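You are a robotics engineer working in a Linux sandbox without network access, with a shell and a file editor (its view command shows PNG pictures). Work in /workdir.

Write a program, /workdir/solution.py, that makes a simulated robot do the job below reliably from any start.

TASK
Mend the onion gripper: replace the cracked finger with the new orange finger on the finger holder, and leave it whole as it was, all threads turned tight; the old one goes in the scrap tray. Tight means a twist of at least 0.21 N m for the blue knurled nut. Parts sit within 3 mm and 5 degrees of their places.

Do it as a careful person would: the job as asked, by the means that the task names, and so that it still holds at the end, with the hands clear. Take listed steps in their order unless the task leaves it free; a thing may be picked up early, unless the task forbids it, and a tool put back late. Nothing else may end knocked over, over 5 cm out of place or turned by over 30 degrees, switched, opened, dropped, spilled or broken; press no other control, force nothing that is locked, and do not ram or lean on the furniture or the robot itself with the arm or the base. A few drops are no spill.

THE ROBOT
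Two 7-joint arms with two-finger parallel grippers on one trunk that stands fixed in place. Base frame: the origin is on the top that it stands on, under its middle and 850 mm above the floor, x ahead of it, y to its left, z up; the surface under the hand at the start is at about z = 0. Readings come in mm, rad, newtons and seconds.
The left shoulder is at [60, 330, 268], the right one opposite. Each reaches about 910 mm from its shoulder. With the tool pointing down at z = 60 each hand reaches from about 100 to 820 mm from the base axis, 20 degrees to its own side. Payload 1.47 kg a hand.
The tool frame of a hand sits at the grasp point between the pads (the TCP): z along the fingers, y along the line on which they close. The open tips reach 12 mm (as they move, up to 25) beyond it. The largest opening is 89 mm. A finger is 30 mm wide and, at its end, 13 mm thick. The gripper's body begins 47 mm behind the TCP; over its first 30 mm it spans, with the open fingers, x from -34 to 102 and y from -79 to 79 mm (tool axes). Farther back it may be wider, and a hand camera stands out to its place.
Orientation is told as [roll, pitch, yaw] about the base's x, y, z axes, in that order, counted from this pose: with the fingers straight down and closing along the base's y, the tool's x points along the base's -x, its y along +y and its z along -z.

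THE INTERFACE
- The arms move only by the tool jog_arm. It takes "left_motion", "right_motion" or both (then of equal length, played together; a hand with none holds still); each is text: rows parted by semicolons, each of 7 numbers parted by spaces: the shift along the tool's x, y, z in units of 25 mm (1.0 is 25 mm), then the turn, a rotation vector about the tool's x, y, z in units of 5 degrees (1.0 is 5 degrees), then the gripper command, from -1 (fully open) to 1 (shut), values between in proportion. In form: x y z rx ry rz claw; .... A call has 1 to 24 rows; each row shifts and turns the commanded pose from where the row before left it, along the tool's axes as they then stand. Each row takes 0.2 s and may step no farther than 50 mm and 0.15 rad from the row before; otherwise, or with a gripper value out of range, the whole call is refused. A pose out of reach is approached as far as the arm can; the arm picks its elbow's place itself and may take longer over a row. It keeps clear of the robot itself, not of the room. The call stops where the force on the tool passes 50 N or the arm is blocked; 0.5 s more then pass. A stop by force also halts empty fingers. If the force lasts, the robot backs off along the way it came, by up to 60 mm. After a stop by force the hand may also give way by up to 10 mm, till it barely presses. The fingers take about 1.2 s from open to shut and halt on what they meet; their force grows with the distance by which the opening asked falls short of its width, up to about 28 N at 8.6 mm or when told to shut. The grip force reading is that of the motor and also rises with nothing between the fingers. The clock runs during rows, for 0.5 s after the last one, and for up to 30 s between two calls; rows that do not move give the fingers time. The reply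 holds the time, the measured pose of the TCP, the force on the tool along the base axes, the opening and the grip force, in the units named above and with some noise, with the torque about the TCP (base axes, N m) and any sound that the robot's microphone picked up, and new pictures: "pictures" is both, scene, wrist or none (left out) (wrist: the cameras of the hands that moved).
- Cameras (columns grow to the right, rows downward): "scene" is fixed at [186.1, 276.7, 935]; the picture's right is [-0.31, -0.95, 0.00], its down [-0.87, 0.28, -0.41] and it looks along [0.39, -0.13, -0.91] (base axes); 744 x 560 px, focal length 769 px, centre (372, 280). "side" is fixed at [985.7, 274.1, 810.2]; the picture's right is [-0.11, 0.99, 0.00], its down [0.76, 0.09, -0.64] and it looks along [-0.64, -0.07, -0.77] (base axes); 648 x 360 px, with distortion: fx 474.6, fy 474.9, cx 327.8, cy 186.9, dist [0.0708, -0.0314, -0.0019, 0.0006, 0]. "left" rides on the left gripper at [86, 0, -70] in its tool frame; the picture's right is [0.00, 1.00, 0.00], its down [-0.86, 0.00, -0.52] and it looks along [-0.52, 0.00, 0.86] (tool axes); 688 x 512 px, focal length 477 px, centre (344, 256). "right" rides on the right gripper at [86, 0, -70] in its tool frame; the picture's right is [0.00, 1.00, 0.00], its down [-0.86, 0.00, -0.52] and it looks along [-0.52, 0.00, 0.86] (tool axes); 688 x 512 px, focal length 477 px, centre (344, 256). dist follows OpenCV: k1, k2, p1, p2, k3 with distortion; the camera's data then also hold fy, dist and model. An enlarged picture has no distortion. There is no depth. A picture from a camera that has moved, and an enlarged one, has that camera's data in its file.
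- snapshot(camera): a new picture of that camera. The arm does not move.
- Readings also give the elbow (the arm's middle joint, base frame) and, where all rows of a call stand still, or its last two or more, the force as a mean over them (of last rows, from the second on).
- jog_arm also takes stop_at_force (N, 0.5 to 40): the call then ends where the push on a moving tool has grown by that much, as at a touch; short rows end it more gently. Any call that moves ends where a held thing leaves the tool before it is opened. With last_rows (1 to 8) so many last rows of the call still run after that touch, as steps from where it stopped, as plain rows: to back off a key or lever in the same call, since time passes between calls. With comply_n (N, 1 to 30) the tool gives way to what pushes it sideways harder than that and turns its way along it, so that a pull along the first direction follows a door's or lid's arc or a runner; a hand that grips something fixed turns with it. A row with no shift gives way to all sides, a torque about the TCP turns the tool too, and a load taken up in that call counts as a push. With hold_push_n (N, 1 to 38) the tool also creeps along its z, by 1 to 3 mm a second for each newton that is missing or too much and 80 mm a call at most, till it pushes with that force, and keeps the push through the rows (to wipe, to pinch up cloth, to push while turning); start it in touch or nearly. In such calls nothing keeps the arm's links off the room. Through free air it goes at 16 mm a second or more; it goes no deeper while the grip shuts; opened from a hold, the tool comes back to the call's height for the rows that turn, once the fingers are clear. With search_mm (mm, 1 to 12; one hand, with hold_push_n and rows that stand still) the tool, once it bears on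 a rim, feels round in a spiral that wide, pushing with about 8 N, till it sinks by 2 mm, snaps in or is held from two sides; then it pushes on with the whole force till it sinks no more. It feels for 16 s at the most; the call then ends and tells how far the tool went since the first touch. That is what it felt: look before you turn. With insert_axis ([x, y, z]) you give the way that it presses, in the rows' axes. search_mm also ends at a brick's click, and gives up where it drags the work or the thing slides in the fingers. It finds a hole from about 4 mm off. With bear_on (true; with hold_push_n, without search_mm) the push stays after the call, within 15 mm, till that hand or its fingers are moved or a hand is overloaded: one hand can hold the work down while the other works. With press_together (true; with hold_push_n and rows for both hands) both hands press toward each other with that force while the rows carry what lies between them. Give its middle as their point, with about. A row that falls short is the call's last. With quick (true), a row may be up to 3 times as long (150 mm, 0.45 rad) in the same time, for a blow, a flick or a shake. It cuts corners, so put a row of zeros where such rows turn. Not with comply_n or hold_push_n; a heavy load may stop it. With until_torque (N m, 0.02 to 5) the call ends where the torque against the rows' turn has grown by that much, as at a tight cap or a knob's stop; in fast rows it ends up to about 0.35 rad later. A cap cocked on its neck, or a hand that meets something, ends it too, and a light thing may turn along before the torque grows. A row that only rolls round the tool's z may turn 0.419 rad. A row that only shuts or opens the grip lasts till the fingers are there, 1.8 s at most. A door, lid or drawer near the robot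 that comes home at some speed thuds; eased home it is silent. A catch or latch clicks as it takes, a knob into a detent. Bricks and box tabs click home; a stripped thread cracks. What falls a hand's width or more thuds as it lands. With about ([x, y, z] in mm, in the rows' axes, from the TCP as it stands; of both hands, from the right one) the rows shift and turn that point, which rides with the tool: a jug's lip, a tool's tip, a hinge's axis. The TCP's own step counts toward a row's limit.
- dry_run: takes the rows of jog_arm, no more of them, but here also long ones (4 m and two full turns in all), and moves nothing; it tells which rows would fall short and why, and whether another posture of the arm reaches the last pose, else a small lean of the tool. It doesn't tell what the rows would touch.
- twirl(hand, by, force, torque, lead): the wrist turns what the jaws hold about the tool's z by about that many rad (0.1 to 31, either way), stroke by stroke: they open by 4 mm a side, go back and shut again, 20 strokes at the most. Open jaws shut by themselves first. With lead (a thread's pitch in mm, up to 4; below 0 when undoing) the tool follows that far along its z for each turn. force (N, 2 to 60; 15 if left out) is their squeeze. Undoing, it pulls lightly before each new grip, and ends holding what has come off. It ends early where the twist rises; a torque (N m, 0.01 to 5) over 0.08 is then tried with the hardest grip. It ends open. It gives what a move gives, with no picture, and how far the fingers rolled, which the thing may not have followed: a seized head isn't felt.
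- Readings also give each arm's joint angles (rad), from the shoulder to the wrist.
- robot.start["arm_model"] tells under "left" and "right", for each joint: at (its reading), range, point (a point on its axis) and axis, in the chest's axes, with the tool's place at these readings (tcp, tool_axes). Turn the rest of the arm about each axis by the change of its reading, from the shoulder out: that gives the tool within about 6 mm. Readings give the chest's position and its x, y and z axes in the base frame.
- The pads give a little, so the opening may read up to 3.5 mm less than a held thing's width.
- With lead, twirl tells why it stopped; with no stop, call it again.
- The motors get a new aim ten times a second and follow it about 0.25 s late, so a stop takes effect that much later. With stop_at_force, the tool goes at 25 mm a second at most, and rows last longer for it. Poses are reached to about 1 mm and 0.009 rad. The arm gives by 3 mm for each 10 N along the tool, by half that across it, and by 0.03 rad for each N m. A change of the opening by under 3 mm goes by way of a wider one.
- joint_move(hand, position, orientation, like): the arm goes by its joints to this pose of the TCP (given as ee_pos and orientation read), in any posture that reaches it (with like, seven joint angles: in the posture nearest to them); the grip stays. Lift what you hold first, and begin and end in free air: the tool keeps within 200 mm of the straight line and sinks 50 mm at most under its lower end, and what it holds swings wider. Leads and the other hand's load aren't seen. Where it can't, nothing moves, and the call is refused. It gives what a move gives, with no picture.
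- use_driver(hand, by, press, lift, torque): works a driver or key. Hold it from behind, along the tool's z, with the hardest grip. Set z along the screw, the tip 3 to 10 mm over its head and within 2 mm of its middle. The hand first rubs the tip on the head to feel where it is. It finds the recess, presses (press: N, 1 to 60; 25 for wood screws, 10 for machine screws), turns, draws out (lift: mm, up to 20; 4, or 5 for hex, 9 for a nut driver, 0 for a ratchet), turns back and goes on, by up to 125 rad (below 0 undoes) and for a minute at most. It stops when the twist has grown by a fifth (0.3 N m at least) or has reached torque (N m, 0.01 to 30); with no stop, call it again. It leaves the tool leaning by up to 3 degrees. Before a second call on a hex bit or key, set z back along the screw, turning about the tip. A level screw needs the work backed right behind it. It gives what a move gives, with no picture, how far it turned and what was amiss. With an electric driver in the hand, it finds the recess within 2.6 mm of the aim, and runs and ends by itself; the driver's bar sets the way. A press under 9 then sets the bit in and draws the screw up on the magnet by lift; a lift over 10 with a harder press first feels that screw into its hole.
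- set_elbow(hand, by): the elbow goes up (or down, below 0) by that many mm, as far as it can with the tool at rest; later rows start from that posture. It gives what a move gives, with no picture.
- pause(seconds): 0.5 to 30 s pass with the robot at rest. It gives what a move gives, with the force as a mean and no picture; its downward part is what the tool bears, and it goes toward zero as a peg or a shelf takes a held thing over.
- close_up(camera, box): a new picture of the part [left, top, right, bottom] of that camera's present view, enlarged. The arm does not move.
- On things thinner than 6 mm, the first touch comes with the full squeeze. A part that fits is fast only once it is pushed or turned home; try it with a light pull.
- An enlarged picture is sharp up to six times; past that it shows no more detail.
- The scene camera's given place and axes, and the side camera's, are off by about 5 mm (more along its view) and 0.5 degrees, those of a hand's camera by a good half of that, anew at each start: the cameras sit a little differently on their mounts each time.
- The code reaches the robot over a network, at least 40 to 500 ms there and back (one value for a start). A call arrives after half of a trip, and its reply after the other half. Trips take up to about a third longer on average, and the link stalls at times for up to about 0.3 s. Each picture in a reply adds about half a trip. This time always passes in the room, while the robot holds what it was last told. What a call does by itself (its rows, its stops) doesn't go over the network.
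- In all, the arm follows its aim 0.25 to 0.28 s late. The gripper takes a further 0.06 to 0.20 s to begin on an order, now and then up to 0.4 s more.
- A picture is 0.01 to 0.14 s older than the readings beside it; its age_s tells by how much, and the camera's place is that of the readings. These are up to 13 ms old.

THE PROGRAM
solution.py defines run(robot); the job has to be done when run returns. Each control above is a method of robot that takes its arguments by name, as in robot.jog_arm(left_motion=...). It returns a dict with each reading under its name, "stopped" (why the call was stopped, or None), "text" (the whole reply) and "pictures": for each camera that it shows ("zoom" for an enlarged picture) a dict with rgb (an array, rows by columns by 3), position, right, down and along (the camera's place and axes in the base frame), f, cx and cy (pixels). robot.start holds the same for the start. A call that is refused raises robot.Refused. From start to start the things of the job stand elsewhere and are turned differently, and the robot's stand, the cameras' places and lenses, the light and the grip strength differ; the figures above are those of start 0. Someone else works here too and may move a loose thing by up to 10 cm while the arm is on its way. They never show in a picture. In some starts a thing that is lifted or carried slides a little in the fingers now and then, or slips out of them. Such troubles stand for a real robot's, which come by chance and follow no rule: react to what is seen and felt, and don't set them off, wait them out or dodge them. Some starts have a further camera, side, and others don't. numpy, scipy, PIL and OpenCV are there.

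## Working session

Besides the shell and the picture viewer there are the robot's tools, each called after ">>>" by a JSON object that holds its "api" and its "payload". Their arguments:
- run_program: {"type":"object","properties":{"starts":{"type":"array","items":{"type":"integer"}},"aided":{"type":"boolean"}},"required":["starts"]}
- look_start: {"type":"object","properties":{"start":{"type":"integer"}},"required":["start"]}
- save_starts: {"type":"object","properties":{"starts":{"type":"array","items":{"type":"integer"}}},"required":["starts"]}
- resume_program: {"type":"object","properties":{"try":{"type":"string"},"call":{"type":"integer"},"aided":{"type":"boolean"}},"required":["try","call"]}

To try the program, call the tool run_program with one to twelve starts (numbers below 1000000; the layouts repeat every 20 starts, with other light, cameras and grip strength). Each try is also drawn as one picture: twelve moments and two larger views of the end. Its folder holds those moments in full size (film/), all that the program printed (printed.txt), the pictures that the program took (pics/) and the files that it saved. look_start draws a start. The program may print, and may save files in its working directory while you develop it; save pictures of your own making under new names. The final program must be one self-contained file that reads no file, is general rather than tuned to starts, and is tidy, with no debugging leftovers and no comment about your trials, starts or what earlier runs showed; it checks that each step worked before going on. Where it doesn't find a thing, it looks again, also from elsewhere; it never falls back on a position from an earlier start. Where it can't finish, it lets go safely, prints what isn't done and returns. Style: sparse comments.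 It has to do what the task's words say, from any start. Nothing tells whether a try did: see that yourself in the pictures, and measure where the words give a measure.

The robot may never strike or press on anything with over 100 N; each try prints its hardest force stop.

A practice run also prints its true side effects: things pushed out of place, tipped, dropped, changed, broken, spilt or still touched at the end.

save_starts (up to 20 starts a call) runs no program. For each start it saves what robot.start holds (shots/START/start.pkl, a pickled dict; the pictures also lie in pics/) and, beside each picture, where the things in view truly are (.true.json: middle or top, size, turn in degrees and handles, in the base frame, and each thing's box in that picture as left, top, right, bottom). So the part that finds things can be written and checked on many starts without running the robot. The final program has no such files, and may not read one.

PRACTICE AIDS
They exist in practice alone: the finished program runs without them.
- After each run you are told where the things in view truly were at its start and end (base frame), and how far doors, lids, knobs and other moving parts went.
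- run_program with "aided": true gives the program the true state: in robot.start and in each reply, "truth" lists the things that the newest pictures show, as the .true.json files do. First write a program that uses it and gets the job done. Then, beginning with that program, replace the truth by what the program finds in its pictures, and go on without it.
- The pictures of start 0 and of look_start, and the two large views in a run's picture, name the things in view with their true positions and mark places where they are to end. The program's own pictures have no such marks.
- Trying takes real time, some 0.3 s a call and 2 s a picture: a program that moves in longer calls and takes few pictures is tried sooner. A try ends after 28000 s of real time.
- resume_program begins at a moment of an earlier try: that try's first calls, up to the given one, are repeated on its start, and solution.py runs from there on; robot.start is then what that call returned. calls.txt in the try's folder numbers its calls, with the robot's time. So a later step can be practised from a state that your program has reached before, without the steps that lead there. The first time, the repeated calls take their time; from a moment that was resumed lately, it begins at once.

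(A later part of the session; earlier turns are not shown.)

```bash
cd /workdir && cat src/f_job.py src/z_debug.py build.sh lg.sh
```

```text
# ---------------------------------------------------------------- the job

SNUG, TIGHT = 0.16, 0.32
NUT_GRIP = NUT_GRIPS[0]
NUT_GRIP_HEIGHT = NUT_GRIP.height - NUT_GRIP.depth + tip_reach(NUT_GRIP.width)
PECKS = (0, 0, 0.6, -0.6, 1.2, -1.2, 0, 0.6, -0.6, 1.8, -1.8, 0)


class Job(Bench):

    @property
    def held(self):
        return self.arm.parts[0]

    @property
    def slant(self):
        """The tool's tilt at which the held part stands upright."""
        return np.degrees(np.arctan2(self.held.seat[0, 2], -self.held.seat[2, 2]))

    def check_hold(self, view):
        """See how the held part now sits in the jaws."""
        part, best = self.held, (None, 0.0)
        tries = [((0, 0, 0), (4, 3, 2))] + [((x, 0, z), (12, 6, 3, 2)) for x, z in ((0, 0), (0, 6), (6, 0), (-6, 0), (0, -6))]
        for shift, reaches in tries:
            found = fit([view], part.solids, view.tool @ pose(shift) @ part.seat, (3, 0.7, 3, 1, 4, 1), reaches,
                        pivot=view.tool @ pose((0, 0, 18)))
            best = max(best, found, key=lambda f: f[1])
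            if best[1] > 0.8:
                break
        if best[1] > 0.5:
            part.correct(best[0])

    def hover(self, tool, height, thing):
        """Stop over a tool pose; return whether the thing there is seen where it was."""
        before = thing.pose
        self.travel(tool)
        return (self.arm.feel(shifted(tool, height * UP), step=5) and self.refit(thing, [self.arm.look()])
                and gap(before, thing.pose) < 6)

    def choose_grasp(self, part, skip):
        grasps, obstacles = part.grasps(), self.obstacles(part.host or part)
        for room in (6, 0.5):
            for tool, width in grasps[skip:] + grasps[:skip]:
                if self.has_room(tool, min(width + 14, OPEN), obstacles, room):
                    return tool, width
        raise Trouble(f"there is no room to take the {part.name}")

    def pick(self, part):
        """Take a part and lift it clear."""
        arm, whole = self.arm, part.host or part
        for attempt in range(4):
            tool, width = self.choose_grasp(part, attempt // 2)
            self.locate(whole, 110, arm.roll(tool))
            tool, width = self.choose_grasp(part, attempt // 2)
            grasp = inverse(part.pose) @ tool
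            arm.grip(width + 14)
            if self.hover(tool, 45, whole) or attempt % 2:
                if arm.descend(part.pose @ grasp, (20, 5, 0)):
                    arm.grip(0)
                    if abs(arm.width - width) < 2.5 and self.draw_out(part):
                        return
                    arm.grip(width + 14)
            arm.rise(30)
        raise Lost(f"the {part.name} could not be taken")

    def draw_out(self, part):
        """Lift the gripped part; if it sticks in its seat, set it back."""
        arm, seat, host, start = self.arm, part.seat, part.host, self.arm.aim
        arm.hold(part)
        if arm.rise(part.lift) or host is None:
            return True
        arm.feel(start, 8)
        part.put(seat, host)
        return False

    def let_go(self, seat, host=None):
        self.held.put(seat, host)
        self.arm.grip(self.arm.held_width + 14)
        self.arm.rise(25)

    def standing(self, yaw, tilt, place):
        """The tool pose that sets the held part down on a place."""
        tool, part = downward((0, 0, 0), yaw, tilt), self.held
        points = apply(tool @ part.seat, corners(part.solids))
        low = min(points[:, 2].min(), lowest(tool, hand_points(round(self.arm.held_width))[0]))
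        return shifted(tool, place - np.r_[(points.min(axis=0) + points.max(axis=0))[:2] / 2, low])

    def touch_down(self, tool):
        """Lower the load till it rests; return whether that was at about the tool's height."""
        if self.arm.feel(shifted(tool, 13 * UP), step=5):
            self.arm.feel(shifted(tool, -6 * UP), 2.5, 1.5)
        return self.arm.pose[2, 3] - tool[2, 3] < 9

    def set_aside(self):
        """Put the held part on a bare spot near the stand, as nearly upright as the hand allows."""
        arm, part = self.arm, self.held
        for _ in range(4):
            self.check_hold(arm.look())
            slant = self.slant + (40 if isinstance(part, Finger) else 0)
            reach = np.ptp(corners(part.solids), axis=0).max() / 2 + (25 if slant < -60 else 0)
            obstacles = self.obstacles()
            room = np.minimum(np.min([s.distance(self.spots) for s in obstacles], axis=0) - 12, self.margins) - reach
            cost = np.linalg.norm(self.spots - self.stand.pose[:3, 3], axis=1) - 6 * np.minimum(room, 45)
            spots = [self.spots[k] for k in np.argsort(cost) if room[k] > 8][:200:2]
            now = yaw_of(arm.aim) - 0.3 * arm.roll(arm.aim)
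            ways = ((now + spin, max(slant, steepest), spot) for steepest in (-47, -42, -36, -28)
                    for spot in spots for spin in (0, -45, 45, -90, 90, -135, 135, 180))
            way = next((w for w in ways if self.has_room(self.standing(*w), arm.held_width + 14, obstacles, 18)), None)
            if way is None:
                break
            self.travel(self.standing(*way))
            self.check_hold(arm.look())
            if self.touch_down(self.standing(*way)):
                self.let_go(part.fallen)
                return
            keep = np.linalg.norm(self.spots - way[2], axis=1) > 70
            self.spots, self.margins = self.spots[keep], self.margins[keep]
            arm.rise(40)
        raise Trouble(f"there is no room to put the {part.name} down")

    def laying(self, end, tilt):
        """The tool pose that sets the held finger's tip down in one end of the tray."""
        tool = self.tray.pose @ downward((0, 0, 0), end, tilt)
        tip = apply(tool @ self.held.seat, (0, 0, -BLADE))
        return shifted(tool, apply(self.tray.pose @ flat(0, 0, 0, end), (-46, 0, TRAY_FLOOR + 1)) - tip)

    def scrap(self):
        """Lay the held finger along the tray, tip first."""
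        arm, part = self.arm, self.held
        for attempt in range(4):
            self.check_hold(arm.look())
            self.locate(self.tray, 270, arm.roll(arm.aim))
            obstacles = self.obstacles()
            ways = ((end, tilt) for tilt in (40, 30, 15, 0, -15, -30) for end in (0, 180) if 22 < tilt - self.slant < 80)
            way = next((w for w in ways if self.has_room(self.laying(*w), arm.held_width + 14, obstacles, 3)), None)
            if way is None:
                raise Trouble("there is no room to reach the scrap tray")
            if (self.hover(self.laying(*way), 60, self.tray) or attempt % 2) and self.touch_down(self.laying(*way)):
                self.let_go(self.tray.pose @ flat(0, 0, 0, way[0]) @ flat(34, 0, TRAY_FLOOR, 90) @ part.rests[0])
                return
            arm.rise(40)
        raise Trouble("the cracked finger could not be laid in the tray")

    def seating(self, seat):
        return self.stand.pose @ seat @ inverse(self.held.seat)

    def line_up(self, seats, height):
        """Bring the held part over one of these seats, with the camera outward; return which."""
        arm, obstacles = self.arm, self.obstacles()
        self.check_hold(arm.look())
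        for seat in sorted(seats, key=lambda s: -(s @ inverse(self.held.seat))[:2, 0] @ s[:2, 3]):
            if self.has_room(shifted(self.seating(seat), 18 * UP), arm.held_width + 14, obstacles, 1):
                for _ in range(2):
                    self.locate(self.stand, 170, arm.roll(self.seating(seat)))
                    if self.hover(self.seating(seat), height, self.stand):
                        break
                return seat
        raise Trouble(f"there is no room to fit the {self.held.name}")

    def fit_in(self, seat, depth, spins=(0, 90, -90, 180)):
        """Lower the held part into a seat on the stand. It meets the rim at depth above the seat."""
        arm, part = self.arm, self.held
        entry = (0, 0, corners(part.solids)[:, 2].min())
        for _ in range(2):
            lined = self.line_up([seat @ flat(0, 0, 0, spin) for spin in spins], depth + 16)
            for aside in PECKS:
                view = arm.look()
                self.check_hold(view)
                self.refit(self.stand, [view], (6, 3, 2))
                tool = self.seating(lined @ flat(aside, 0))
                if arm.descend(tool, (depth + 10, depth + 6, depth + 3), apply(part.seat, entry)):
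                    arm.feel(shifted(arm.aim, -10 * UP), 3, 1.5)
                if self.sink(tool, depth):
                    self.let_go(lined, self.stand)
                    return
                arm.rise(tool[2, 3] + depth + 14 - arm.pose[2, 3])
        raise Trouble(f"the {part.name} did not go into its place")

    def sink(self, tool, depth):
        """Go on from the rim to the seat; return whether the part got there."""
        arm = self.arm
        for _ in range(4):
            above = arm.pose[2, 3] - tool[2, 3]
            if above < 2:
                return True
            if above < depth - 3:
                arm.feel(shifted(arm.aim, -(above + 4) * UP), 6, 3)
                if arm.pose[2, 3] - tool[2, 3] < above - 2:
                    continue
            if isinstance(self.held, Finger):
                return above < 18
            arm.follow([arm.aim] * 3, hold_push_n=5, search_mm=3)
        return arm.pose[2, 3] - tool[2, 3] < 2

    def grip_nut(self, roll, height):
        """Take hold of the nut on its stud, with the wrist wound to this roll."""
        arm, stand = self.arm, self.stand
        arm.grip(NUT_GRIP.width + 12)
        for _ in range(3):
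            if np.linalg.norm(arm.pose[:3, 3] - stand.pose[:3, 3] - height * UP) > 8:
                self.locate(stand, 90, roll)
                if not (self.hover(arm.rolled(stand.pose[:3, 3] + height * UP, roll), 30, stand)
                        and arm.descend(arm.rolled(stand.pose[:3, 3] + height * UP, roll), (15, 4))):
                    arm.rise(30)
                    continue
            arm.wind(roll)
            self.refit(stand, [arm.look()], (6, 3, 2))
            arm.descend(downward(stand.pose[:3, 3] + height * UP, yaw_of(arm.aim)), (0, 0))
            arm.grip(0)
            if abs(arm.width - NUT_GRIP.width) < 2.5:
                return
            arm.grip(NUT_GRIP.width + 20)
            arm.rise(50)
        raise Lost("the nut could not be gripped")

    def unscrew(self):
        """Turn the nut back, stroke by stroke, till a light pull lifts it."""
        arm, nut = self.arm, self.nut
        for stroke in range(16):
            self.grip_nut(-155, nut.seat[2, 3] + NUT_GRIP_HEIGHT)
            if stroke == 0:
                arm.follow([arm.aim @ flat(0, 0, 0, -a) for a in (3, 6, 9, 12)])
            before = arm.aim
            arm.screw(arm.wrist - 155)
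            turned = arm.aim
            seat = flat(0, 0, min(nut.seat[2, 3] + turned[2, 3] - before[2, 3], LEAD_IN + 1.5))
            nut.put(seat, self.stand)
            arm.hold(nut)
            if arm.feel(shifted(turned, 8 * UP), 4, 1.5):
                return
            nut.put(seat, self.stand)
            arm.move(turned)
        raise Trouble("the nut did not come off")

    def screw_on(self):
        """Set the held nut on the stud and run it down till it is snug."""
        arm, nut = self.arm, self.nut
        self.fit_in(NUT_LOOSE, STUD_TOP - LEAD_IN)
        for stroke in range(14):
            self.grip_nut(155, COVER_TOP + NUT_GRIP_HEIGHT + 1.5)
            free = arm.screw(310, until_torque=SNUG, **({"hold_push_n": 3} if stroke < 2 else {}))
            nut.put(flat(0, 0, max(nut.seat[2, 3] - PITCH * 310 / 360, COVER_TOP)), self.stand)
            if not free:
                break
        arm.grip(NUT_GRIP.width + 14)
        arm.rise(25)

    def tighten(self):
        arm = self.arm
        for _ in range(3):
            self.grip_nut(60, COVER_TOP + NUT_GRIP_HEIGHT)
            arm.reply = self.robot.twirl(hand=arm.side, by=3, force=30, torque=TIGHT, lead=PITCH)
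            arm.aim, arm.opening = arm.pose, arm.width
            if "rose to the torque" in arm.reply["text"]:
                arm.grip(NUT_GRIP.width + 14)
                arm.rise(25)
                if self.measure(self.nut) and self.seated(self.nut, NUT_SEAT):
                    return
        raise Trouble("the nut did not get tight")

    def aside(self, part):
        return part.host is None and lean(part.pose) < 8 and part.bottom < 1

    def in_tray(self, part):
        points = apply(inverse(self.tray.pose) @ part.pose, corners(part.solids))
        return np.all(np.abs(points).max(axis=0) < (78, 39, 40))

    def seated(self, part, seat):
        off = inverse(self.stand.pose @ seat) @ part.pose
        return gap(off, pose()) < 4 and abs(off[2, 3]) < 2.2 and lean(off) < 4.5

    def carry(self, part, deliver, arrived):
        """Take the part and deliver it. If it falls or misses, find it and begin again."""
        for _ in range(8):
            askew = isinstance(part, RoundPart) and part.host is None and not self.aside(part)
            try:
                if part is self.nut and part.host is self.stand:
                    self.unscrew()
                else:
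                    self.pick(part)
                if askew or isinstance(part, RoundPart) and abs(self.slant) > 12:
                    self.set_aside()
                else:
                    deliver()
            except Lost as lost:
                print(f"Looking again: {lost}.")
                self.arm.grip(60)
            self.find(part)
            if arrived(part):
                return
        raise Trouble(f"the {part.name} did not get to its place")

    def begin(self):
        other = Arm(self.robot, "right")
        other.move(other.rolled(other.shoulder + (320, 0, 110), 140))
        self.survey()

    def steps(self):
        return [
            ("find the things", self.begin),
            ("take the nut off", lambda: self.carry(self.nut, self.set_aside, self.aside)),
            ("take the cover off", lambda: self.carry(self.cover, self.set_aside, self.aside)),
            ("find the cracked finger", self.find_cracked),
            ("scrap the cracked finger", lambda: self.carry(self.old, self.scrap, self.in_tray)),
            ("fit the new finger", lambda: self.carry(
                self.new, lambda: self.fit_in(self.slot, BLADE, (0, 180)), lambda part: self.seated(part, self.slot))),
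            ("put the cover back", lambda: self.carry(
                self.cover, lambda: self.fit_in(COVER_SEAT, STUD_TOP - HEAD_TOP), lambda part: self.seated(part, COVER_SEAT))),
            ("screw the nut on", lambda: self.carry(self.nut, self.screw_on, lambda part: self.seated(part, NUT_SEAT))),
            ("tighten the nut", self.tighten)]

    def give_up(self):
        """Put down what is held and take the hand clear."""
        arm = self.arm
        with suppress(Trouble, self.robot.Refused):
            if arm.parts:
                self.set_aside()
        with suppress(Trouble, self.robot.Refused):
            if arm.parts:
                arm.feel(shifted(arm.aim, -arm.aim[2, 3] * UP), 3, 5)
                self.let_go(None)
        with suppress(Trouble, self.robot.Refused):
            arm.grip(max(arm.width + 14, arm.opening))
            self.travel(arm.aim)


def run(robot):
    job = Job(robot)
    steps = job.steps()
    for done, (_, step) in enumerate(steps):
        try:
            step()
        except (Trouble, robot.Refused) as trouble:
            print(f"Stopped: {trouble}. Not done: {', '.join(name for name, _ in steps[done:])}.")
            job.give_up()
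            return
    print("The onion gripper is mended.")


# ================================================================ development only
import builtins, pickle, time, traceback
_log = open("log.txt", "w")
np.set_printoptions(precision=1, suppress=True, linewidth=220)
_S = {"job": None, "truth": [], "t": 0, "n": 0, "shots": [], "depth": 0}
def log(*a): builtins.print("%6.1f #%d" % (_S["t"], _S["n"]), " " * _S["depth"], *a, file=_log, flush=True)
def ps(p): return "none" if p is None else "[%.1f %.1f %.1f y%.0f l%.1f]" % (*p[:3, 3], heading(p[:, 0]), lean(p))
_NAMES = {"onion gripper": "onion gripper", "finger holder": "finger holder", "scrap tray": "scrap tray", "nut": "blue knurled nut", "cover": "round cover", "cracked finger": "cracked finger", "new finger": "orange finger"}
_CEN = {"onion gripper": (-17.5, 0, 76.5), "finger holder": (0, 0, 47), "scrap tray": (0, 0, 13), "nut": (0, 0, 8), "cover": (0, 0, 8.5), "cracked finger": (0, 0, -32), "new finger": (0, 0, -32)}
def vs(thing):
    if thing.seat is None: return thing.name + " unknown"
    c = apply(thing.pose, _CEN[thing.name]); t = [x for x in _S["truth"] if x["name"] == _NAMES[thing.name] and "centre" in x]
    if not t: return "%s %s" % (thing.name, ps(thing.pose))
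    t = min(t, key=lambda x: np.linalg.norm(c - x["centre"]))
    return "%s %s err %s true yaw %s tilt %s" % (thing.name, ps(thing.pose), c - t["centre"], t["yaw"], t.get("tilt"))
DROP = 0.0
_rng = np.random.default_rng()
def _maybe_drop(r, name, kw):
    j = _S["job"]
    if name == "jog_arm" and j and j.arm.parts and "left_motion" in kw and _S.get("fuse") is not None and "hold_push_n" not in kw:
        rows = [x.split() for x in kw["left_motion"].split(";")]
        for k, row in enumerate(rows):
            _S["fuse"] -= np.linalg.norm(np.array(row[:3], float)) * 25
            if _S["fuse"] < 0 and k + 3 < len(rows):
                _S["fuse"] = None; rows = rows[:k + 3]
                for x in rows[k:]: x[6] = "%.3f" % max(-1, 1 - 2 * (j.arm.held_width + 10) / OPEN)
                r.jog_arm(**{**kw, "left_motion": "; ".join(" ".join(x) for x in rows)}); _S["n"] += 1
                out = r.jog_arm(left_motion="0 0 0 0 0 0 1"); log("FORCED DROP of", j.held.name)
                return {**out, "stopped": "the held thing left the tool"}
    return getattr(r, name)(**kw)
_carry = Job.carry
def _carry_with_fuse(self, part, *a):
    _S["fuse"] = _rng.uniform(20, 380) if _rng.random() < DROP else None
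    return _carry(self, part, *a)
Job.carry = _carry_with_fuse
class Spy:
    def __init__(s, r): s.r, s.start, s.Refused, s.seen = r, r.start, r.Refused, r.start
    def __getattr__(s, name):
        def call(**kw):
            out = _maybe_drop(s.r, name, kw); _S["n"] += 1; _S["t"] = out.get("t", _S["t"])
            if "left_ee_pos" in out: s.seen = out
            if out.get("pictures") and _S["job"]:
                _S["truth"] = out.get("truth") or []
                j = _S["job"]
                for cam, p in out["pictures"].items():
                    if cam in ("left", "right"):
                        p = dict(p); p["rgb"] = cv2.imencode(".png", np.asarray(p["rgb"], np.uint8))[1]
                        _S["shots"].append(dict(n=_S["n"], cam=cam, pic=p, truth=_S["truth"], pos=s.seen[cam + "_ee_pos"], ori=s.seen[cam + "_orientation"], width=s.seen[cam + "_width"], mount=j.arm.mount.copy(), held=[(q.name, q.seat) for q in j.arm.parts]))
            if name == "dry_run":
                if "fall short" in out["text"]: log("dry:", out["text"][:150])
            elif name != "snapshot":
                extra = [l.replace("the commanded pose", "cp")[:120] for l in out["text"].split("\n") if not l.startswith(("left_", "right_", "t:", "chest", "left joints", "right joints"))]
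                h = "right" if "right_motion" in kw and "left_motion" not in kw else "left"
                opts = {k: v for k, v in kw.items() if "motion" not in k}
                log("  .", name[:5], h[0], opts or "", out[h + "_ee_pos"], np.round(np.degrees(out[h + "_orientation"]), 1), "F", out[h + "_force"], "Tz", out[h + "_ft_torque"][2], "w", out[h + "_width"], "j7", out[h + "_joint angles"][6], "el", round(out[h + "_elbow"][2]), extra or "")
            return out
        return call
def _wrap(name, after=None):
    f = getattr(Job, name)
    def g(self, *a, **k):
        if not after: log(">", name, *[x.name for x in a if isinstance(x, Thing)])
        _S["depth"] += not after
        if after: _S["share"] = 0
        try: r = f(self, *a, **k)
        finally: _S["depth"] -= not after
        if after: log(name, "share %.2f" % _S.get("share", 0), after(self, r, *a))
        return r
    setattr(Job, name, g)
_fit = fit
def fit(*a, **k):
    r = _fit(*a, **k); _S["share"] = max(_S.get("share", 0), r[1]); return r
for _n in dir(Job):
    if _n in "search locate calibrate survey pick set_aside fit_in unscrew screw_on tighten scrap find_cracked carry find line_up give_up".split(): _wrap(_n)
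_wrap("refit", lambda s, r, t, *a: "%s %s" % (r, vs(t)))
_wrap("measure", lambda s, r, t, *a: "%s %s" % (r, vs(t)))
_wrap("spot", lambda s, r, t, *a: "%s %s" % (r, vs(t)))
_wrap("check_hold", lambda s, r, *a: "held %s %s" % (ps(pose((0, 0, 0), TOOL_DOWN) @ s.arm.parts[0].seat), vs(s.arm.parts[0])))
_wrap("calibrate", lambda s, r, *a: "%s mount %s" % (vs(s.stand), s.arm.mount))
_init = Job.__init__
def _job_init(self, robot): _init(self, robot); _S["job"] = self
Job.__init__ = _job_init
_run = run
def print(*a): _S["failed"] = a[0].startswith("Stopped"); log("PRINT", *a); builtins.print(*a)
def run(robot):
    try: _run(Spy(robot))
    except Exception: _S["failed"] = True; log(traceback.format_exc()); builtins.print(traceback.format_exc()[-600:])
    j = _S["job"]
    if _S.get("failed"):
        try:
            for p in list(j.arm.parts): p.put(None)
            j.arm.grip(89); here = j.arm.pose[:3, 3]
            for roll in (85, -95):
                j.look_from(np.r_[here[:2], 350] + 90 * j.arm.rolled(here, roll)[:3, 0], roll)
                log("TRUTH", [(x["name"], x["centre"], x["yaw"], x.get("tilt")) for x in _S["truth"] if "centre" in x and x["name"] != "onion"])
            j.robot.snapshot(camera="scene")
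        except Exception: log(traceback.format_exc())
    pickle.dump(_S["shots"], open("shots.pkl", "wb"))
#!/bin/bash
cd /workdir
if [ "$1" = final ]; then cat src/[a-y]_*.py > solution.py; else cat src/[a-z]_*.py > solution.py; fi
python3 -c "import ast;ast.parse(open('solution.py').read())" && wc -l solution.py
#!/bin/bash
# lg.sh run from to [all]
sed -e 's/\["stopped in row \([0-9]*\) (left hand): the force on the tool changed by as much as was asked.*/TOUCH\1/' -e "s/{'stop_at_force': \([0-9.]*\)}/f\1/" -e 's/  */ /g' -e 's/\. jog_a l/./' /workdir/runs/$1/log.txt | awk -v a=$2 -v b=$3 '{n=substr($2,2)+0} n>=a&&n<=b' | cut -c1-${4:-190}
```

>>> {"api": "run_program", "payload": {"starts": [18,14,19,0], "aided": true}}

```text
start 18: the program ran to its end; ended at 873 s after 445 calls; force stops 0; side effects: none; picture: runs/015_start18/film.png
truly, at the start (base frame, mm): onion gripper middle [449.0, 347.0, 77.0], turned -173.0 degrees; orange finger middle [451.0, 330.0, 76.0], turned -173.0 degrees; orange finger middle [480.0, 368.0, 76.0], turned -83.0 degrees; orange finger middle [413.0, 360.0, 76.0], turned -83.0 degrees; orange finger middle [479.0, 104.0, 62.0], turned 100.0 degrees; round cover middle [446.0, 364.0, 132.0], turned -173.0 degrees; blue knurled nut middle [446.0, 364.0, 149.0], turned -173.0 degrees; cracked finger middle [442.0, 398.0, 76.0], turned -173.0 degrees; grip scrap top [574.0, 114.0, 4.0], turned 85.0 degrees; finger holder middle [479.0, 104.0, 47.0], turned 100.0 degrees; onion middle [216.0, 496.0, 36.0], turned 0.0 degrees; onion middle [208.0, 417.0, 31.0], turned 0.0 degrees; onion middle [200.0, 20.0, 31.0], turned 0.0 degrees; scrap tray middle [574.0, 114.0, 13.0], turned 85.0 degrees
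truly, at the end (base frame, mm): onion gripper middle [448.0, 347.0, 77.0], turned -172.0 degrees; orange finger middle [450.0, 331.0, 76.0], turned -172.0 degrees; orange finger middle [479.0, 369.0, 76.0], turned -82.0 degrees; orange finger middle [441.0, 398.0, 76.0], turned -173.0 degrees; round cover middle [445.0, 364.0, 132.0], turned -175.0 degrees; blue knurled nut middle [446.0, 364.0, 149.0], turned -167.0 degrees; cracked finger middle [574.0, 114.0, 11.0], turned -5.0 degrees; grip scrap top [574.0, 114.0, 4.0], turned 85.0 degrees; onion middle [208.0, 417.0, 31.0], turned 0.0 degrees; finger holder middle [479.0, 104.0, 47.0], turned 100.0 degrees; onion middle [216.0, 496.0, 36.0], turned 0.0 degrees; scrap tray middle [574.0, 114.0, 13.0], turned 85.0 degrees; onion middle [190.0, -310.0, 36.0], turned 0.0 degrees
The onion gripper is mended.

start 14: the program ran to its end; ended at 277 s after 148 calls; force stops 0; side effects: none; picture: runs/015_start14/film.png
truly, at the start (base frame, mm): onion gripper middle [229.0, 509.0, 77.0], turned -164.0 degrees; orange finger middle [234.0, 493.0, 76.0], turned -164.0 degrees; orange finger middle [257.0, 535.0, 76.0], turned -74.0 degrees; orange finger middle [192.0, 516.0, 76.0], turned -74.0 degrees; orange finger middle [285.0, 275.0, 62.0], turned 114.0 degrees; round cover middle [224.0, 526.0, 132.0], turned -165.0 degrees; blue knurled nut middle [225.0, 526.0, 149.0], turned -164.0 degrees; cracked finger middle [215.0, 558.0, 76.0], turned -164.0 degrees; grip scrap top [383.0, 272.0, 4.0], turned 86.0 degrees; onion middle [16.0, 646.0, 36.0], turned 0.0 degrees; onion middle [8.0, 567.0, 31.0], turned 0.0 degrees; onion middle [-126.0, 660.0, 33.0], turned 0.0 degrees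; onion middle [15.0, 1024.0, 37.0], turned 0.0 degrees; finger holder middle [285.0, 275.0, 47.0], turned 114.0 degrees; scrap tray middle [383.0, 272.0, 13.0], turned 86.0 degrees
truly, at the end (base frame, mm): onion gripper middle [229.0, 509.0, 77.0], turned -163.0 degrees; orange finger middle [233.0, 493.0, 76.0], turned -163.0 degrees; orange finger middle [256.0, 536.0, 76.0], turned -73.0 degrees; orange finger middle [191.0, 516.0, 76.0], turned -73.0 degrees; orange finger middle [285.0, 275.0, 62.0], turned 114.0 degrees; round cover middle [223.0, 526.0, 133.0], turned -164.0 degrees; blue knurled nut middle [274.0, 493.0, 22.0], turned -160.0 degrees; cracked finger middle [214.0, 558.0, 76.0], turned -163.0 degrees; grip scrap top [383.0, 272.0, 4.0], turned 86.0 degrees; finger holder middle [285.0, 275.0, 47.0], turned 114.0 degrees; scrap tray middle [383.0, 272.0, 13.0], turned 86.0 degrees
Looking again: the nut slipped out of the jaws.
Stopped: there is no room to take the nut. Not done: take the nut off, take the cover off, find the cracked finger, scrap the cracked finger, fit the new finger, put the cover back, screw the nut on, tighten the nut.

start 19: the program ran to its end; ended at 668 s after 362 calls; force stops 0; side effects: none; picture: runs/015_start19/film.png
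truly, at the start (base frame, mm): onion gripper middle [422.0, 357.0, 77.0], turned -169.0 degrees; orange finger middle [425.0, 341.0, 76.0], turned -169.0 degrees; orange finger middle [452.0, 381.0, 76.0], turned -79.0 degrees; orange finger middle [385.0, 368.0, 76.0], turned -79.0 degrees; orange finger middle [449.0, 221.0, 62.0], turned 104.0 degrees; round cover middle [418.0, 375.0, 132.0], turned -170.0 degrees; blue knurled nut middle [418.0, 375.0, 149.0], turned -169.0 degrees; cracked finger middle [412.0, 408.0, 76.0], turned -169.0 degrees; grip scrap top [561.0, 5.0, 4.0], turned 119.0 degrees; finger holder middle [449.0, 221.0, 47.0], turned 104.0 degrees; onion middle [200.0, 20.0, 31.0], turned 0.0 degrees; scrap tray middle [561.0, 5.0, 13.0], turned 119.0 degrees; onion middle [216.0, 496.0, 36.0], turned 0.0 degrees; onion middle [208.0, 417.0, 31.0], turned 0.0 degrees
truly, at the end (base frame, mm): onion gripper middle [421.0, 358.0, 77.0], turned -169.0 degrees; orange finger middle [425.0, 341.0, 76.0], turned -169.0 degrees; orange finger middle [451.0, 381.0, 76.0], turned -78.0 degrees; orange finger middle [384.0, 368.0, 76.0], turned -79.0 degrees; orange finger middle [411.0, 409.0, 76.0], turned -169.0 degrees; round cover middle [418.0, 375.0, 132.0], turned -168.0 degrees; blue knurled nut middle [418.0, 375.0, 149.0], turned -72.0 degrees; cracked finger middle [555.0, 7.0, 11.0], turned 29.0 degrees; grip scrap top [561.0, 5.0, 4.0], turned 119.0 degrees; finger holder middle [449.0, 221.0, 47.0], turned 104.0 degrees; onion middle [208.0, 417.0, 31.0], turned 0.0 degrees; onion middle [216.0, 496.0, 36.0], turned 0.0 degrees; onion middle [190.0, -310.0, 36.0], turned 0.0 degrees; onion middle [74.0, 510.0, 33.0], turned 0.0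 degrees
The onion gripper is mended.

start 0: the program ran to its end; ended at 793 s after 432 calls; force stops 0; side effects: none; picture: runs/015_start0/film.png
truly, at the start (base frame, mm): onion gripper middle [537.0, 365.0, 77.0], turned 161.0 degrees; orange finger middle [531.0, 350.0, 76.0], turned 161.0 degrees; orange finger middle [575.0, 371.0, 76.0], turned -109.0 degrees; orange finger middle [510.0, 393.0, 76.0], turned -109.0 degrees; orange finger middle [435.0, 195.0, 62.0], turned 70.0 degrees; round cover middle [542.0, 382.0, 132.0], turned 161.0 degrees; blue knurled nut middle [543.0, 382.0, 149.0], turned 161.0 degrees; cracked finger middle [554.0, 414.0, 76.0], turned 161.0 degrees; grip scrap top [594.0, 69.0, 4.0], turned 69.0 degrees; onion middle [258.0, 417.0, 31.0], turned 0.0 degrees; onion middle [266.0, 496.0, 36.0], turned 0.0 degrees; scrap tray middle [594.0, 69.0, 13.0], turned 69.0 degrees; finger holder middle [435.0, 195.0, 47.0], turned 70.0 degrees; onion middle [250.0, 20.0, 31.0], turned 0.0 degrees; onion middle [124.0, 510.0, 33.0], turned 0.0 degrees
truly, at the end (base frame, mm): onion gripper middle [537.0, 366.0, 77.0], turned 161.0 degrees; orange finger middle [531.0, 350.0, 76.0], turned 161.0 degrees; orange finger middle [574.0, 371.0, 76.0], turned -109.0 degrees; orange finger middle [510.0, 393.0, 76.0], turned -109.0 degrees; orange finger middle [554.0, 415.0, 76.0], turned 161.0 degrees; round cover middle [542.0, 382.0, 132.0], turned 162.0 degrees; blue knurled nut middle [542.0, 382.0, 149.0], turned 69.0 degrees; cracked finger middle [595.0, 75.0, 11.0], turned -22.0 degrees; grip scrap top [594.0, 69.0, 4.0], turned 69.0 degrees; finger holder middle [435.0, 195.0, 47.0], turned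 70.0 degrees; onion middle [240.0, -310.0, 36.0], turned 0.0 degrees; scrap tray middle [594.0, 69.0, 13.0], turned 69.0 degrees; onion middle [258.0, 417.0, 31.0], turned 0.0 degrees
Stopped: the nut did not get tight. Not done: tighten the nut.
```

```bash
cd /workdir && grep -v "  \. " runs/015_start14/log.txt | cut -c1-200 | tail -50
```

```text
   2.8 #1  > survey
   2.8 #1   spot share 0.88 True onion gripper [223.0 528.3 0.0 y106 l0.0]
   2.8 #1   > calibrate
  12.9 #3    spot share 0.93 True onion gripper [223.9 527.0 0.0 y106 l0.0] err [-0.2  1.2 -0.5] true yaw -164.0 tilt 0
  28.2 #11   calibrate share 0.93 onion gripper [224.6 525.5 0.0 y106 l0.0] err [ 0.6 -0.3 -0.5] true yaw -164.0 tilt 0 mount [-0.4 -1.4  3.6 -0.1 -0.1 -0.1]
  37.5 #14   spot share 1.00 True finger holder [287.0 271.6 0.0 y114 l0.0] err [ 2.  -3.4 -0. ] true yaw 114.0 tilt 0
  37.5 #14   spot share 0.92 True scrap tray [385.8 268.5 0.0 y86 l0.0]
  48.9 #18   refit share 1.00 True finger holder [285.2 275.3 0.0 y114 l0.0] err [ 0.2  0.3 -0. ] true yaw 114.0 tilt 0
  48.9 #18   refit share 0.89 True scrap tray [383.5 270.8 0.0 y86 l0.0] err [ 0.5 -1.2  0. ] true yaw 86.0 tilt 0
  48.9 #18  > carry nut
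  48.9 #18   > unscrew
  51.2 #19    > locate onion gripper
  53.8 #21     refit share 0.82 True onion gripper [224.5 525.6 0.0 y106 l0.0] err [ 0.3 -0.2 -0.5] true yaw -164.0 tilt 0
  56.2 #24    refit share 0.86 True onion gripper [224.7 525.5 0.0 y106 l0.0] err [ 0.5 -0.4 -0.5] true yaw -164.0 tilt 0
  60.3 #28    refit share 0.77 True onion gripper [224.7 525.4 0.0 y106 l0.0] err [ 0.6 -0.4 -0.5] true yaw -164.0 tilt 0
 126.5 #48    refit share 0.75 True onion gripper [224.8 525.9 0.0 y106 l0.0] err [ 0.7  0.1 -0.5] true yaw -164.0 tilt 0
 139.0 #57    refit share 0.81 True onion gripper [224.4 525.6 0.0 y106 l0.0] err [ 0.3 -0.2 -0.5] true yaw -164.0 tilt 0
 151.4 #66    refit share 0.79 True onion gripper [224.5 525.4 0.0 y106 l0.0] err [ 0.4 -0.4 -0.5] true yaw -164.0 tilt 0
 163.4 #75    refit share 0.83 True onion gripper [224.8 525.7 0.0 y106 l0.0] err [ 0.7 -0.1 -0.5] true yaw -164.0 tilt 0
 176.0 #84    refit share 0.83 True onion gripper [224.4 525.5 0.0 y106 l0.0] err [ 0.3 -0.3 -0.5] true yaw -164.0 tilt 0
 188.4 #93    refit share 0.83 True onion gripper [224.5 525.6 0.0 y106 l0.0] err [ 0.3 -0.3 -0.5] true yaw -164.0 tilt 0
 201.5 #102    refit share 0.81 True onion gripper [224.8 525.4 0.0 y106 l0.0] err [ 0.7 -0.4 -0.5] true yaw -164.0 tilt 0
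 213.9 #111    refit share 0.79 True onion gripper [224.6 525.2 0.0 y106 l0.0] err [ 0.5 -0.6 -0.5] true yaw -164.0 tilt 0
 227.0 #120    refit share 0.80 True onion gripper [224.0 525.8 0.0 y107 l0.0] err [-0.   0.1 -0.5] true yaw -163.0 tilt 0
 235.2 #125   > set_aside
 235.2 #126    check_hold share 0.86 held [3.0 -0.5 -29.6 y113 l0.2] nut [226.9 524.9 156.1 y106 l0.4] err [ 2.9 -1.1 -1.9] true yaw 100.0 tilt 0
 238.5 #128   PRINT Looking again: the nut slipped out of the jaws.
 240.1 #129   > find nut
 245.2 #133    measure share 0.00 False nut [359.4 522.7 0.0 y29 l0.0] err [ 85.4  29.7 -14. ] true yaw -160.0 tilt 180
 245.2 #133    > search nut
 261.2 #139     measure share 0.72 True nut [281.6 492.9 20.1 y-88 l99.8] err [-0.3 -0.4 -3.3] true yaw -160.0 tilt 180
 261.2 #139     spot share 0.72 True nut [281.6 492.9 20.1 y-88 l99.8] err [-0.3 -0.4 -3.3] true yaw -160.0 tilt 180
 261.2 #139   > pick nut
 261.2 #139  PRINT Stopped: there is no room to take the nut. Not done: take the nut off, take the cover off, find the cracked finger, scrap the cracked finger, fit the new finger, put the cover back,
 261.2 #139  > give_up
 269.2 #144  TRUTH [('onion gripper', [229.0, 509.0, 77.0], -163.0, 0), ('orange finger', [233.0, 493.0, 76.0], -163.0, 0), ('orange finger', [256.0, 536.0, 76.0], -73.0, 0), ('orange finger', [191.0,
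 276.3 #147  TRUTH [('onion gripper', [229.0, 509.0, 77.0], -163.0, 0), ('orange finger', [233.0, 493.0, 76.0], -163.0, 0), ('orange finger', [256.0, 536.0, 76.0], -73.0, 0), ('orange finger', [191.0,
```

```bash
cd /workdir && grep -v "  \. " runs/015_start0/log.txt | cut -c1-170 | tail -150
```

```text
   2.7 #1  > survey
   2.7 #1   spot share 0.90 True onion gripper [543.7 383.0 0.0 y161 l0.0]
   2.7 #1   > calibrate
  14.3 #3    spot share 0.96 True onion gripper [543.7 379.8 0.0 y161 l0.0] err [23.2  9.1 -0.5] true yaw 161.0 tilt 0
  31.4 #11   calibrate share 0.96 onion gripper [542.0 382.2 0.0 y71 l0.0] err [-0.6  0.6 -0.5] true yaw 161.0 tilt 0 mount [-0.5 -0.8 -2.5  0.1 -0.1  0. ]
  41.4 #14   spot share 1.00 True finger holder [433.5 193.9 0.0 y69 l0.0] err [-1.5 -1.1 -0. ] true yaw 70.0 tilt 0
  41.4 #14   spot share 0.96 True scrap tray [593.9 67.1 0.0 y69 l0.0]
  53.3 #18   refit share 0.83 True finger holder [434.1 195.8 0.0 y69 l0.0] err [-0.9  0.8 -0. ] true yaw 70.0 tilt 0
  53.3 #18   refit share 0.78 True scrap tray [594.0 69.1 0.0 y69 l0.0] err [-0.   0.1 -0. ] true yaw 69.0 tilt 0
  53.3 #18  > carry nut
  53.3 #18   > unscrew
  56.2 #19    > locate onion gripper
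  58.7 #21     refit share 0.86 True onion gripper [542.3 381.9 0.0 y71 l0.0] err [-0.5  0.4 -0.5] true yaw 161.0 tilt 0
  61.8 #24    refit share 0.81 True onion gripper [542.4 382.2 0.0 y71 l0.0] err [-0.3  0.6 -0.5] true yaw 161.0 tilt 0
  66.5 #28    refit share 0.76 True onion gripper [542.3 382.1 0.0 y71 l0.0] err [-0.4  0.6 -0.5] true yaw 161.0 tilt 0
  83.2 #38    refit share 0.83 True onion gripper [542.3 382.3 0.0 y71 l0.0] err [-0.4  0.8 -0.5] true yaw 161.0 tilt 0
  98.4 #47    refit share 0.84 True onion gripper [542.2 382.3 0.0 y71 l0.0] err [-0.5  0.7 -0.5] true yaw 161.0 tilt 0
 113.7 #56    refit share 0.86 True onion gripper [542.3 382.1 0.0 y71 l0.0] err [-0.4  0.6 -0.5] true yaw 161.0 tilt 0
 128.4 #65    refit share 0.85 True onion gripper [542.3 382.2 0.0 y71 l0.0] err [-0.3  0.7 -0.5] true yaw 161.0 tilt 0
 145.1 #74    refit share 0.84 True onion gripper [542.3 382.7 0.0 y71 l0.0] err [-0.3  0.2 -0.5] true yaw 161.0 tilt 0
 160.2 #83    refit share 0.84 True onion gripper [542.0 382.8 0.0 y71 l0.0] err [-0.6  0.2 -0.5] true yaw 161.0 tilt 0
 176.2 #92    refit share 0.83 True onion gripper [542.2 382.7 0.0 y71 l0.0] err [-0.5  0.1 -0.5] true yaw 161.0 tilt 0
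 185.9 #97   > set_aside
 185.9 #98    check_hold share 0.83 held [1.4 0.1 -28.9 y90 l0.7] nut [543.4 382.4 155.4 y71 l0.6] err [ 1.5 -0.6 -1.6] true yaw 111.0 tilt 0
 190.1 #101    check_hold share 0.87 held [1.7 -0.3 -29.5 y90 l0.2] nut [631.7 233.8 173.8 y-20 l0.7] err [-1.3 -2.1 -2.2] true yaw 19.0 tilt 1
 205.1 #106   > find nut
 211.3 #110    measure share 0.72 True nut [634.0 234.8 1.6 y-20 l11.5] err [ 0.  -0.6  1.4] true yaw 20.0 tilt 0
 211.3 #110   > pick nut
 211.3 #111    > locate nut
 214.1 #113     refit share 0.74 True nut [634.6 234.7 1.6 y-20 l11.5] err [ 0.7 -0.7  1.4] true yaw 20.0 tilt 0
 224.2 #119    refit share 0.71 True nut [634.7 234.9 1.6 y-19 l11.5] err [ 0.6 -0.5  1.4] true yaw 20.0 tilt 0
 233.4 #124   > set_aside
 233.4 #125    check_hold share 0.75 held [3.9 -0.2 -34.7 y-180 l2.3] nut [630.7 234.6 17.8 y-20 l10.0] err [-2.1  0.  -1.3] true yaw 20.0 tilt 0
 237.0 #128    check_hold share 0.70 held [4.9 -0.8 -36.6 y-180 l3.1] nut [632.7 235.5 176.4 y-17 l2.2] err [-3.4  0.2 -2.6] true yaw 23.0 tilt 11
 252.6 #133   > find nut
 259.2 #137    measure share 0.85 True nut [632.9 234.6 0.0 y-17 l0.0] err [-0.1  0.6  0. ] true yaw 26.0 tilt 0
 259.2 #137  > carry cover
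 259.2 #137   > pick cover
 259.2 #138    > locate onion gripper
 262.4 #140     refit share 0.83 True onion gripper [541.9 382.6 0.0 y71 l0.0] err [-0.8  0.  -0.5] true yaw 161.0 tilt 0
 266.7 #145    refit share 0.83 True onion gripper [541.6 382.5 0.0 y71 l0.0] err [-1.2 -0.1 -0.5] true yaw 161.0 tilt 0
 276.8 #150   > set_aside
 276.8 #151    check_hold share 0.88 held [0.4 -0.5 -30.8 y-180 l0.3] cover [542.1 382.0 169.1 y71 l0.2] err [ 0.1 -0.   0.6] true yaw 161.0 tilt 0
 280.4 #154    check_hold share 0.90 held [2.3 0.0 -30.5 y-180 l1.6] cover [539.6 214.3 176.6 y6 l1.6] err [-1.6  0.2  0.1] true yaw 97.0 tilt 0
 295.6 #159   > find cover
 302.1 #163    measure share 0.99 True cover [544.7 216.6 0.0 y6 l0.0] err [-0.3  0.6 -0.5] true yaw 97.0 tilt 0
 302.1 #163  > find_cracked
 302.1 #163   > locate onion gripper
 306.7 #165    refit share 0.90 True onion gripper [542.5 382.7 0.0 y71 l0.0] err [-0.1  0.2 -0.5] true yaw 161.0 tilt 0
 306.7 #165   > locate onion gripper
 310.7 #167    refit share 0.92 True onion gripper [541.8 382.7 0.0 y71 l0.0] err [-0.9  0.1 -0.5] true yaw 161.0 tilt 0
 310.7 #167  > carry cracked finger
 310.7 #167   > pick cracked finger
 310.7 #168    > locate onion gripper
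 313.4 #170     refit share 0.98 True onion gripper [542.3 382.8 0.0 y71 l0.0] err [-0.4  0.3 -0.5] true yaw 161.0 tilt 0
 318.8 #175    refit share 0.87 True onion gripper [542.3 382.7 0.0 y71 l0.0] err [-0.4  0.1 -0.5] true yaw 161.0 tilt 0
 330.9 #180   > scrap
 330.9 #181    check_hold share 0.95 held [1.2 -0.2 -27.3 y-90 l0.6] cracked finger [552.1 414.6 204.0 y161 l0.4] err [ 0.1 -0.2  0. ] true yaw 161.0 tilt 0
 330.9 #181    > locate scrap tray
 335.6 #183     refit share 0.97 True scrap tray [593.7 69.8 0.0 y69 l0.0] err [-0.3  0.8  0. ] true yaw 69.0 tilt 0
 349.5 #189    refit share 0.74 True scrap tray [594.2 69.3 0.0 y69 l0.0] err [0.2 0.3 0. ] true yaw 69.0 tilt 0
 359.4 #193   > find cracked finger
 366.8 #197    measure share 0.73 True cracked finger [606.8 105.2 14.6 y159 l83.8] err [0.2 0.6 0.1] true yaw -22.0 tilt 84
 366.8 #197  > carry new finger
 366.8 #197   > pick new finger
 366.8 #198    > locate finger holder
 370.2 #200     refit share 0.96 True finger holder [434.8 195.4 0.0 y70 l0.0] err [-0.2  0.4 -0. ] true yaw 70.0 tilt 0
 375.3 #205    refit share 0.90 True finger holder [434.4 195.2 0.0 y70 l0.0] err [-0.6  0.2 -0. ] true yaw 70.0 tilt 0
 387.2 #210   > fit_in
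 387.2 #210    > line_up
 387.2 #211     check_hold share 0.91 held [0.6 -0.1 -27.3 y-90 l0.4] new finger [433.7 196.0 189.6 y70 l0.6] err [-1.  -0.  -0.4] true yaw 69.0 tilt 0
 387.2 #212     > locate onion gripper
 391.5 #214      refit share 0.92 True onion gripper [542.4 382.7 0.0 y71 l0.0] err [-0.3  0.1 -0.5] true yaw 161.0 tilt 0
 396.5 #217     refit share 0.91 True onion gripper [542.3 383.1 0.0 y71 l0.0] err [-0.4  0.6 -0.5] true yaw 161.0 tilt 0
 396.5 #218    check_hold share 0.94 held [0.1 -0.1 -26.8 y-90 l0.3] new finger [553.4 415.4 205.4 y161 l0.2] err [-0.6  0.3 -0.6] true yaw 161.0 tilt 1
 396.5 #218    refit share 0.90 True onion gripper [542.3 383.1 0.0 y71 l0.0] err [-0.4  0.6 -0.5] true yaw 161.0 tilt 0
 413.5 #226   > find new finger
 419.7 #230    refit share 0.84 True onion gripper [542.1 382.6 0.0 y71 l0.0] err [-0.6  0.1 -0.5] true yaw 161.0 tilt 0
 419.7 #230    measure share 0.92 True new finger [553.4 415.2 107.9 y161 l0.4] err [-0.6  0.4 -0.1] true yaw 161.0 tilt 0
 419.7 #230  > carry cover
 419.7 #230   > pick cover
 419.7 #231    > locate cover
 423.5 #233     refit share 1.00 True cover [544.7 216.5 0.0 y6 l0.0] err [-0.3  0.5 -0.5] true yaw 97.0 tilt 0
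 433.6 #239    refit share 0.98 True cover [544.1 215.7 0.0 y6 l0.0] err [-0.9 -0.3 -0.5] true yaw 97.0 tilt 0
 443.4 #244   > fit_in
 443.4 #244    > line_up
 443.4 #245     check_hold share 0.78 held [1.0 -0.3 -29.9 y180 l1.0] cover [543.6 215.7 45.5 y6 l1.2] err [-1.5 -0.4 -0. ] true yaw 97.0 tilt 0
 443.4 #246     > locate onion gripper
 448.1 #248      refit share 0.87 True onion gripper [542.3 382.7 0.0 y71 l0.0] err [-0.4  0.1 -0.5] true yaw 161.0 tilt 0
 451.7 #251     refit share 0.96 True onion gripper [542.4 382.7 0.0 y71 l0.0] err [-0.3  0.1 -0.5] true yaw 161.0 tilt 0
 451.7 #252    check_hold share 0.86 held [-0.3 -0.0 -28.8 y180 l2.2] cover [543.0 384.0 169.6 y71 l1.3] err [-0.  -1.2  1.1] true yaw 161.0 tilt 1
 451.7 #252    refit share 0.96 True onion gripper [542.4 382.7 0.0 y71 l0.0] err [-0.2  0.1 -0.5] true yaw 161.0 tilt 0
 480.2 #261   > find cover
 486.1 #265    refit share 0.69 True onion gripper [541.7 382.5 0.0 y71 l0.0] err [-1.  -0.1 -0.5] true yaw 161.0 tilt 0
 486.1 #265    measure share 0.91 True cover [541.4 382.5 124.2 y71 l0.8] err [-0.7  0.6 -0.3] true yaw 162.0 tilt 0
 486.1 #265  > carry nut
 486.1 #265   > pick nut
 486.1 #266    > locate nut
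 489.4 #268     refit share 0.81 True nut [633.6 235.0 0.0 y-17 l0.0] err [0.6 1.  0. ] true yaw 26.0 tilt 0
 499.3 #274    refit share 0.86 True nut [633.1 234.6 0.0 y-17 l0.0] err [0.1 0.6 0. ] true yaw 26.0 tilt 0
 507.9 #279   > screw_on
 507.9 #279    > fit_in
 507.9 #279     > line_up
 507.9 #280      check_hold share 0.82 held [2.3 0.3 -29.8 y180 l1.3] nut [630.4 235.4 18.0 y-17 l1.3] err [-2.8  0.4 -2. ] true yaw 26.0 tilt 0
 507.9 #281      > locate onion gripper
 513.0 #283       refit share 0.96 True onion gripper [541.9 382.6 0.0 y71 l0.0] err [-0.8  0.  -0.5] true yaw 161.0 tilt 0
 516.7 #286      refit share 0.90 True onion gripper [542.1 382.6 0.0 y71 l0.0] err [-0.6  0.1 -0.5] true yaw 161.0 tilt 0
 516.7 #287     check_hold share 0.92 held [2.1 0.1 -29.7 y180 l0.6] nut [540.8 382.7 169.3 y71 l1.1] err [-1.2 -2.2 -1.7] true yaw 114.0 tilt 1
 516.7 #287     refit share 0.90 True onion gripper [542.0 382.5 0.0 y71 l0.0] err [-0.7  0.  -0.5] true yaw 161.0 tilt 0
 535.9 #295    > locate onion gripper
 539.3 #297     refit share 0.88 True onion gripper [541.9 382.4 0.0 y71 l0.0] err [-0.8 -0.1 -0.5] true yaw 161.0 tilt 0
 542.4 #300    refit share 0.89 True onion gripper [542.1 382.6 0.0 y71 l0.0] err [-0.6  0.  -0.5] true yaw 161.0 tilt 0
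 547.1 #304    refit share 0.87 True onion gripper [542.0 382.6 0.0 y71 l0.0] err [-0.7  0.  -0.5] true yaw 161.0 tilt 0
 560.1 #311    refit share 0.83 True onion gripper [542.3 382.4 0.0 y71 l0.0] err [-0.4 -0.2 -0.5] true yaw 161.0 tilt 0
 573.1 #318    refit share 0.86 True onion gripper [542.0 382.6 0.0 y71 l0.0] err [-0.7  0.  -0.5] true yaw 161.0 tilt 0
 585.9 #325    refit share 0.87 True onion gripper [542.3 382.6 0.0 y71 l0.0] err [-0.4  0.1 -0.5] true yaw 161.0 tilt 0
 598.8 #332    refit share 0.87 True onion gripper [542.1 382.5 0.0 y71 l0.0] err [-0.6 -0.  -0.5] true yaw 161.0 tilt 0
 611.5 #339    refit share 0.88 True onion gripper [542.5 382.3 0.0 y71 l0.0] err [-0.2 -0.2 -0.5] true yaw 161.0 tilt 0
 624.6 #346    refit share 0.83 True onion gripper [542.1 382.4 0.0 y71 l0.0] err [-0.6 -0.1 -0.5] true yaw 161.0 tilt 0
 637.8 #353    refit share 0.85 True onion gripper [541.9 382.6 0.0 y71 l0.0] err [-0.8  0.1 -0.5] true yaw 161.0 tilt 0
 646.5 #359   > find nut
 652.5 #363    refit share 0.92 True onion gripper [542.1 382.5 0.0 y71 l0.0] err [-0.5 -0.1 -0.5] true yaw 161.0 tilt 0
 652.5 #363    measure share 0.98 True nut [541.8 382.4 140.2 y71 l1.9] err [ 0.   0.5 -0.8] true yaw 101.0 tilt 0
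 652.5 #363  > tighten
 655.3 #364   > locate onion gripper
 657.3 #366    refit share 0.84 True onion gripper [541.8 382.3 0.0 y71 l0.0] err [-0.8 -0.2 -0.5] true yaw 161.0 tilt 0
 660.4 #369   refit share 0.87 True onion gripper [541.8 382.6 0.0 y71 l0.0] err [-0.9  0.  -0.5] true yaw 161.0 tilt 0
 665.0 #373   refit share 0.80 True onion gripper [542.2 382.2 0.0 y71 l0.0] err [-0.5 -0.3 -0.5] true yaw 161.0 tilt 0
 692.9 #383   refit share 0.90 True onion gripper [542.1 382.6 0.0 y71 l0.0] err [-0.5 -0.  -0.5] true yaw 161.0 tilt 0
 692.9 #383   measure share 0.97 True nut [541.8 381.8 140.5 y71 l5.0] err [-0.   0.5 -0.6] true yaw 77.0 tilt 0
 695.7 #384   > locate onion gripper
 699.9 #386    refit share 0.83 True onion gripper [542.0 382.6 0.0 y71 l0.0] err [-0.7  0.  -0.5] true yaw 161.0 tilt 0
 703.0 #389   refit share 0.91 True onion gripper [542.4 382.6 0.0 y71 l0.0] err [-0.3  0.  -0.5] true yaw 161.0 tilt 0
 707.7 #393   refit share 0.84 True onion gripper [542.2 382.5 0.0 y71 l0.0] err [-0.5 -0.1 -0.5] true yaw 161.0 tilt 0
 733.4 #403   refit share 0.89 True onion gripper [542.1 382.6 0.0 y71 l0.0] err [-0.5  0.1 -0.5] true yaw 161.0 tilt 0
 733.4 #403   measure share 0.95 True nut [541.5 381.7 140.1 y71 l6.4] err [-0.2  0.6 -1. ] true yaw 73.0 tilt 0
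 736.1 #404   > locate onion gripper
 740.5 #406    refit share 0.82 True onion gripper [542.5 382.4 0.0 y71 l0.0] err [-0.2 -0.1 -0.5] true yaw 161.0 tilt 0
 743.6 #409   refit share 0.88 True onion gripper [542.3 382.5 0.0 y71 l0.0] err [-0.4 -0.1 -0.5] true yaw 161.0 tilt 0
 748.3 #413   refit share 0.88 True onion gripper [542.2 382.4 0.0 y71 l0.0] err [-0.4 -0.1 -0.5] true yaw 161.0 tilt 0
 774.0 #423   refit share 0.92 True onion gripper [542.0 382.6 0.0 y71 l0.0] err [-0.5  0.  -0.5] true yaw 161.0 tilt 0
 774.0 #423   measure share 0.96 True nut [541.4 381.5 140.3 y71 l7.7] err [-0.2  0.5 -0.8] true yaw 69.0 tilt 0
 774.0 #423  PRINT Stopped: the nut did not get tight. Not done: tighten the nut.
 774.0 #423  > give_up
 784.6 #428  TRUTH [('onion gripper', [537.0, 366.0, 77.0], 161.0, 0), ('orange finger', [531.0, 350.0, 76.0], 161.0, 0), ('orange finger', [574.0, 371.0, 76.0], -109.0, 
 792.0 #431  TRUTH [('onion gripper', [537.0, 366.0, 77.0], 161.0, 0), ('orange finger', [531.0, 350.0, 76.0], 161.0, 0), ('orange finger', [574.0, 371.0, 76.0], -109.0, 
```

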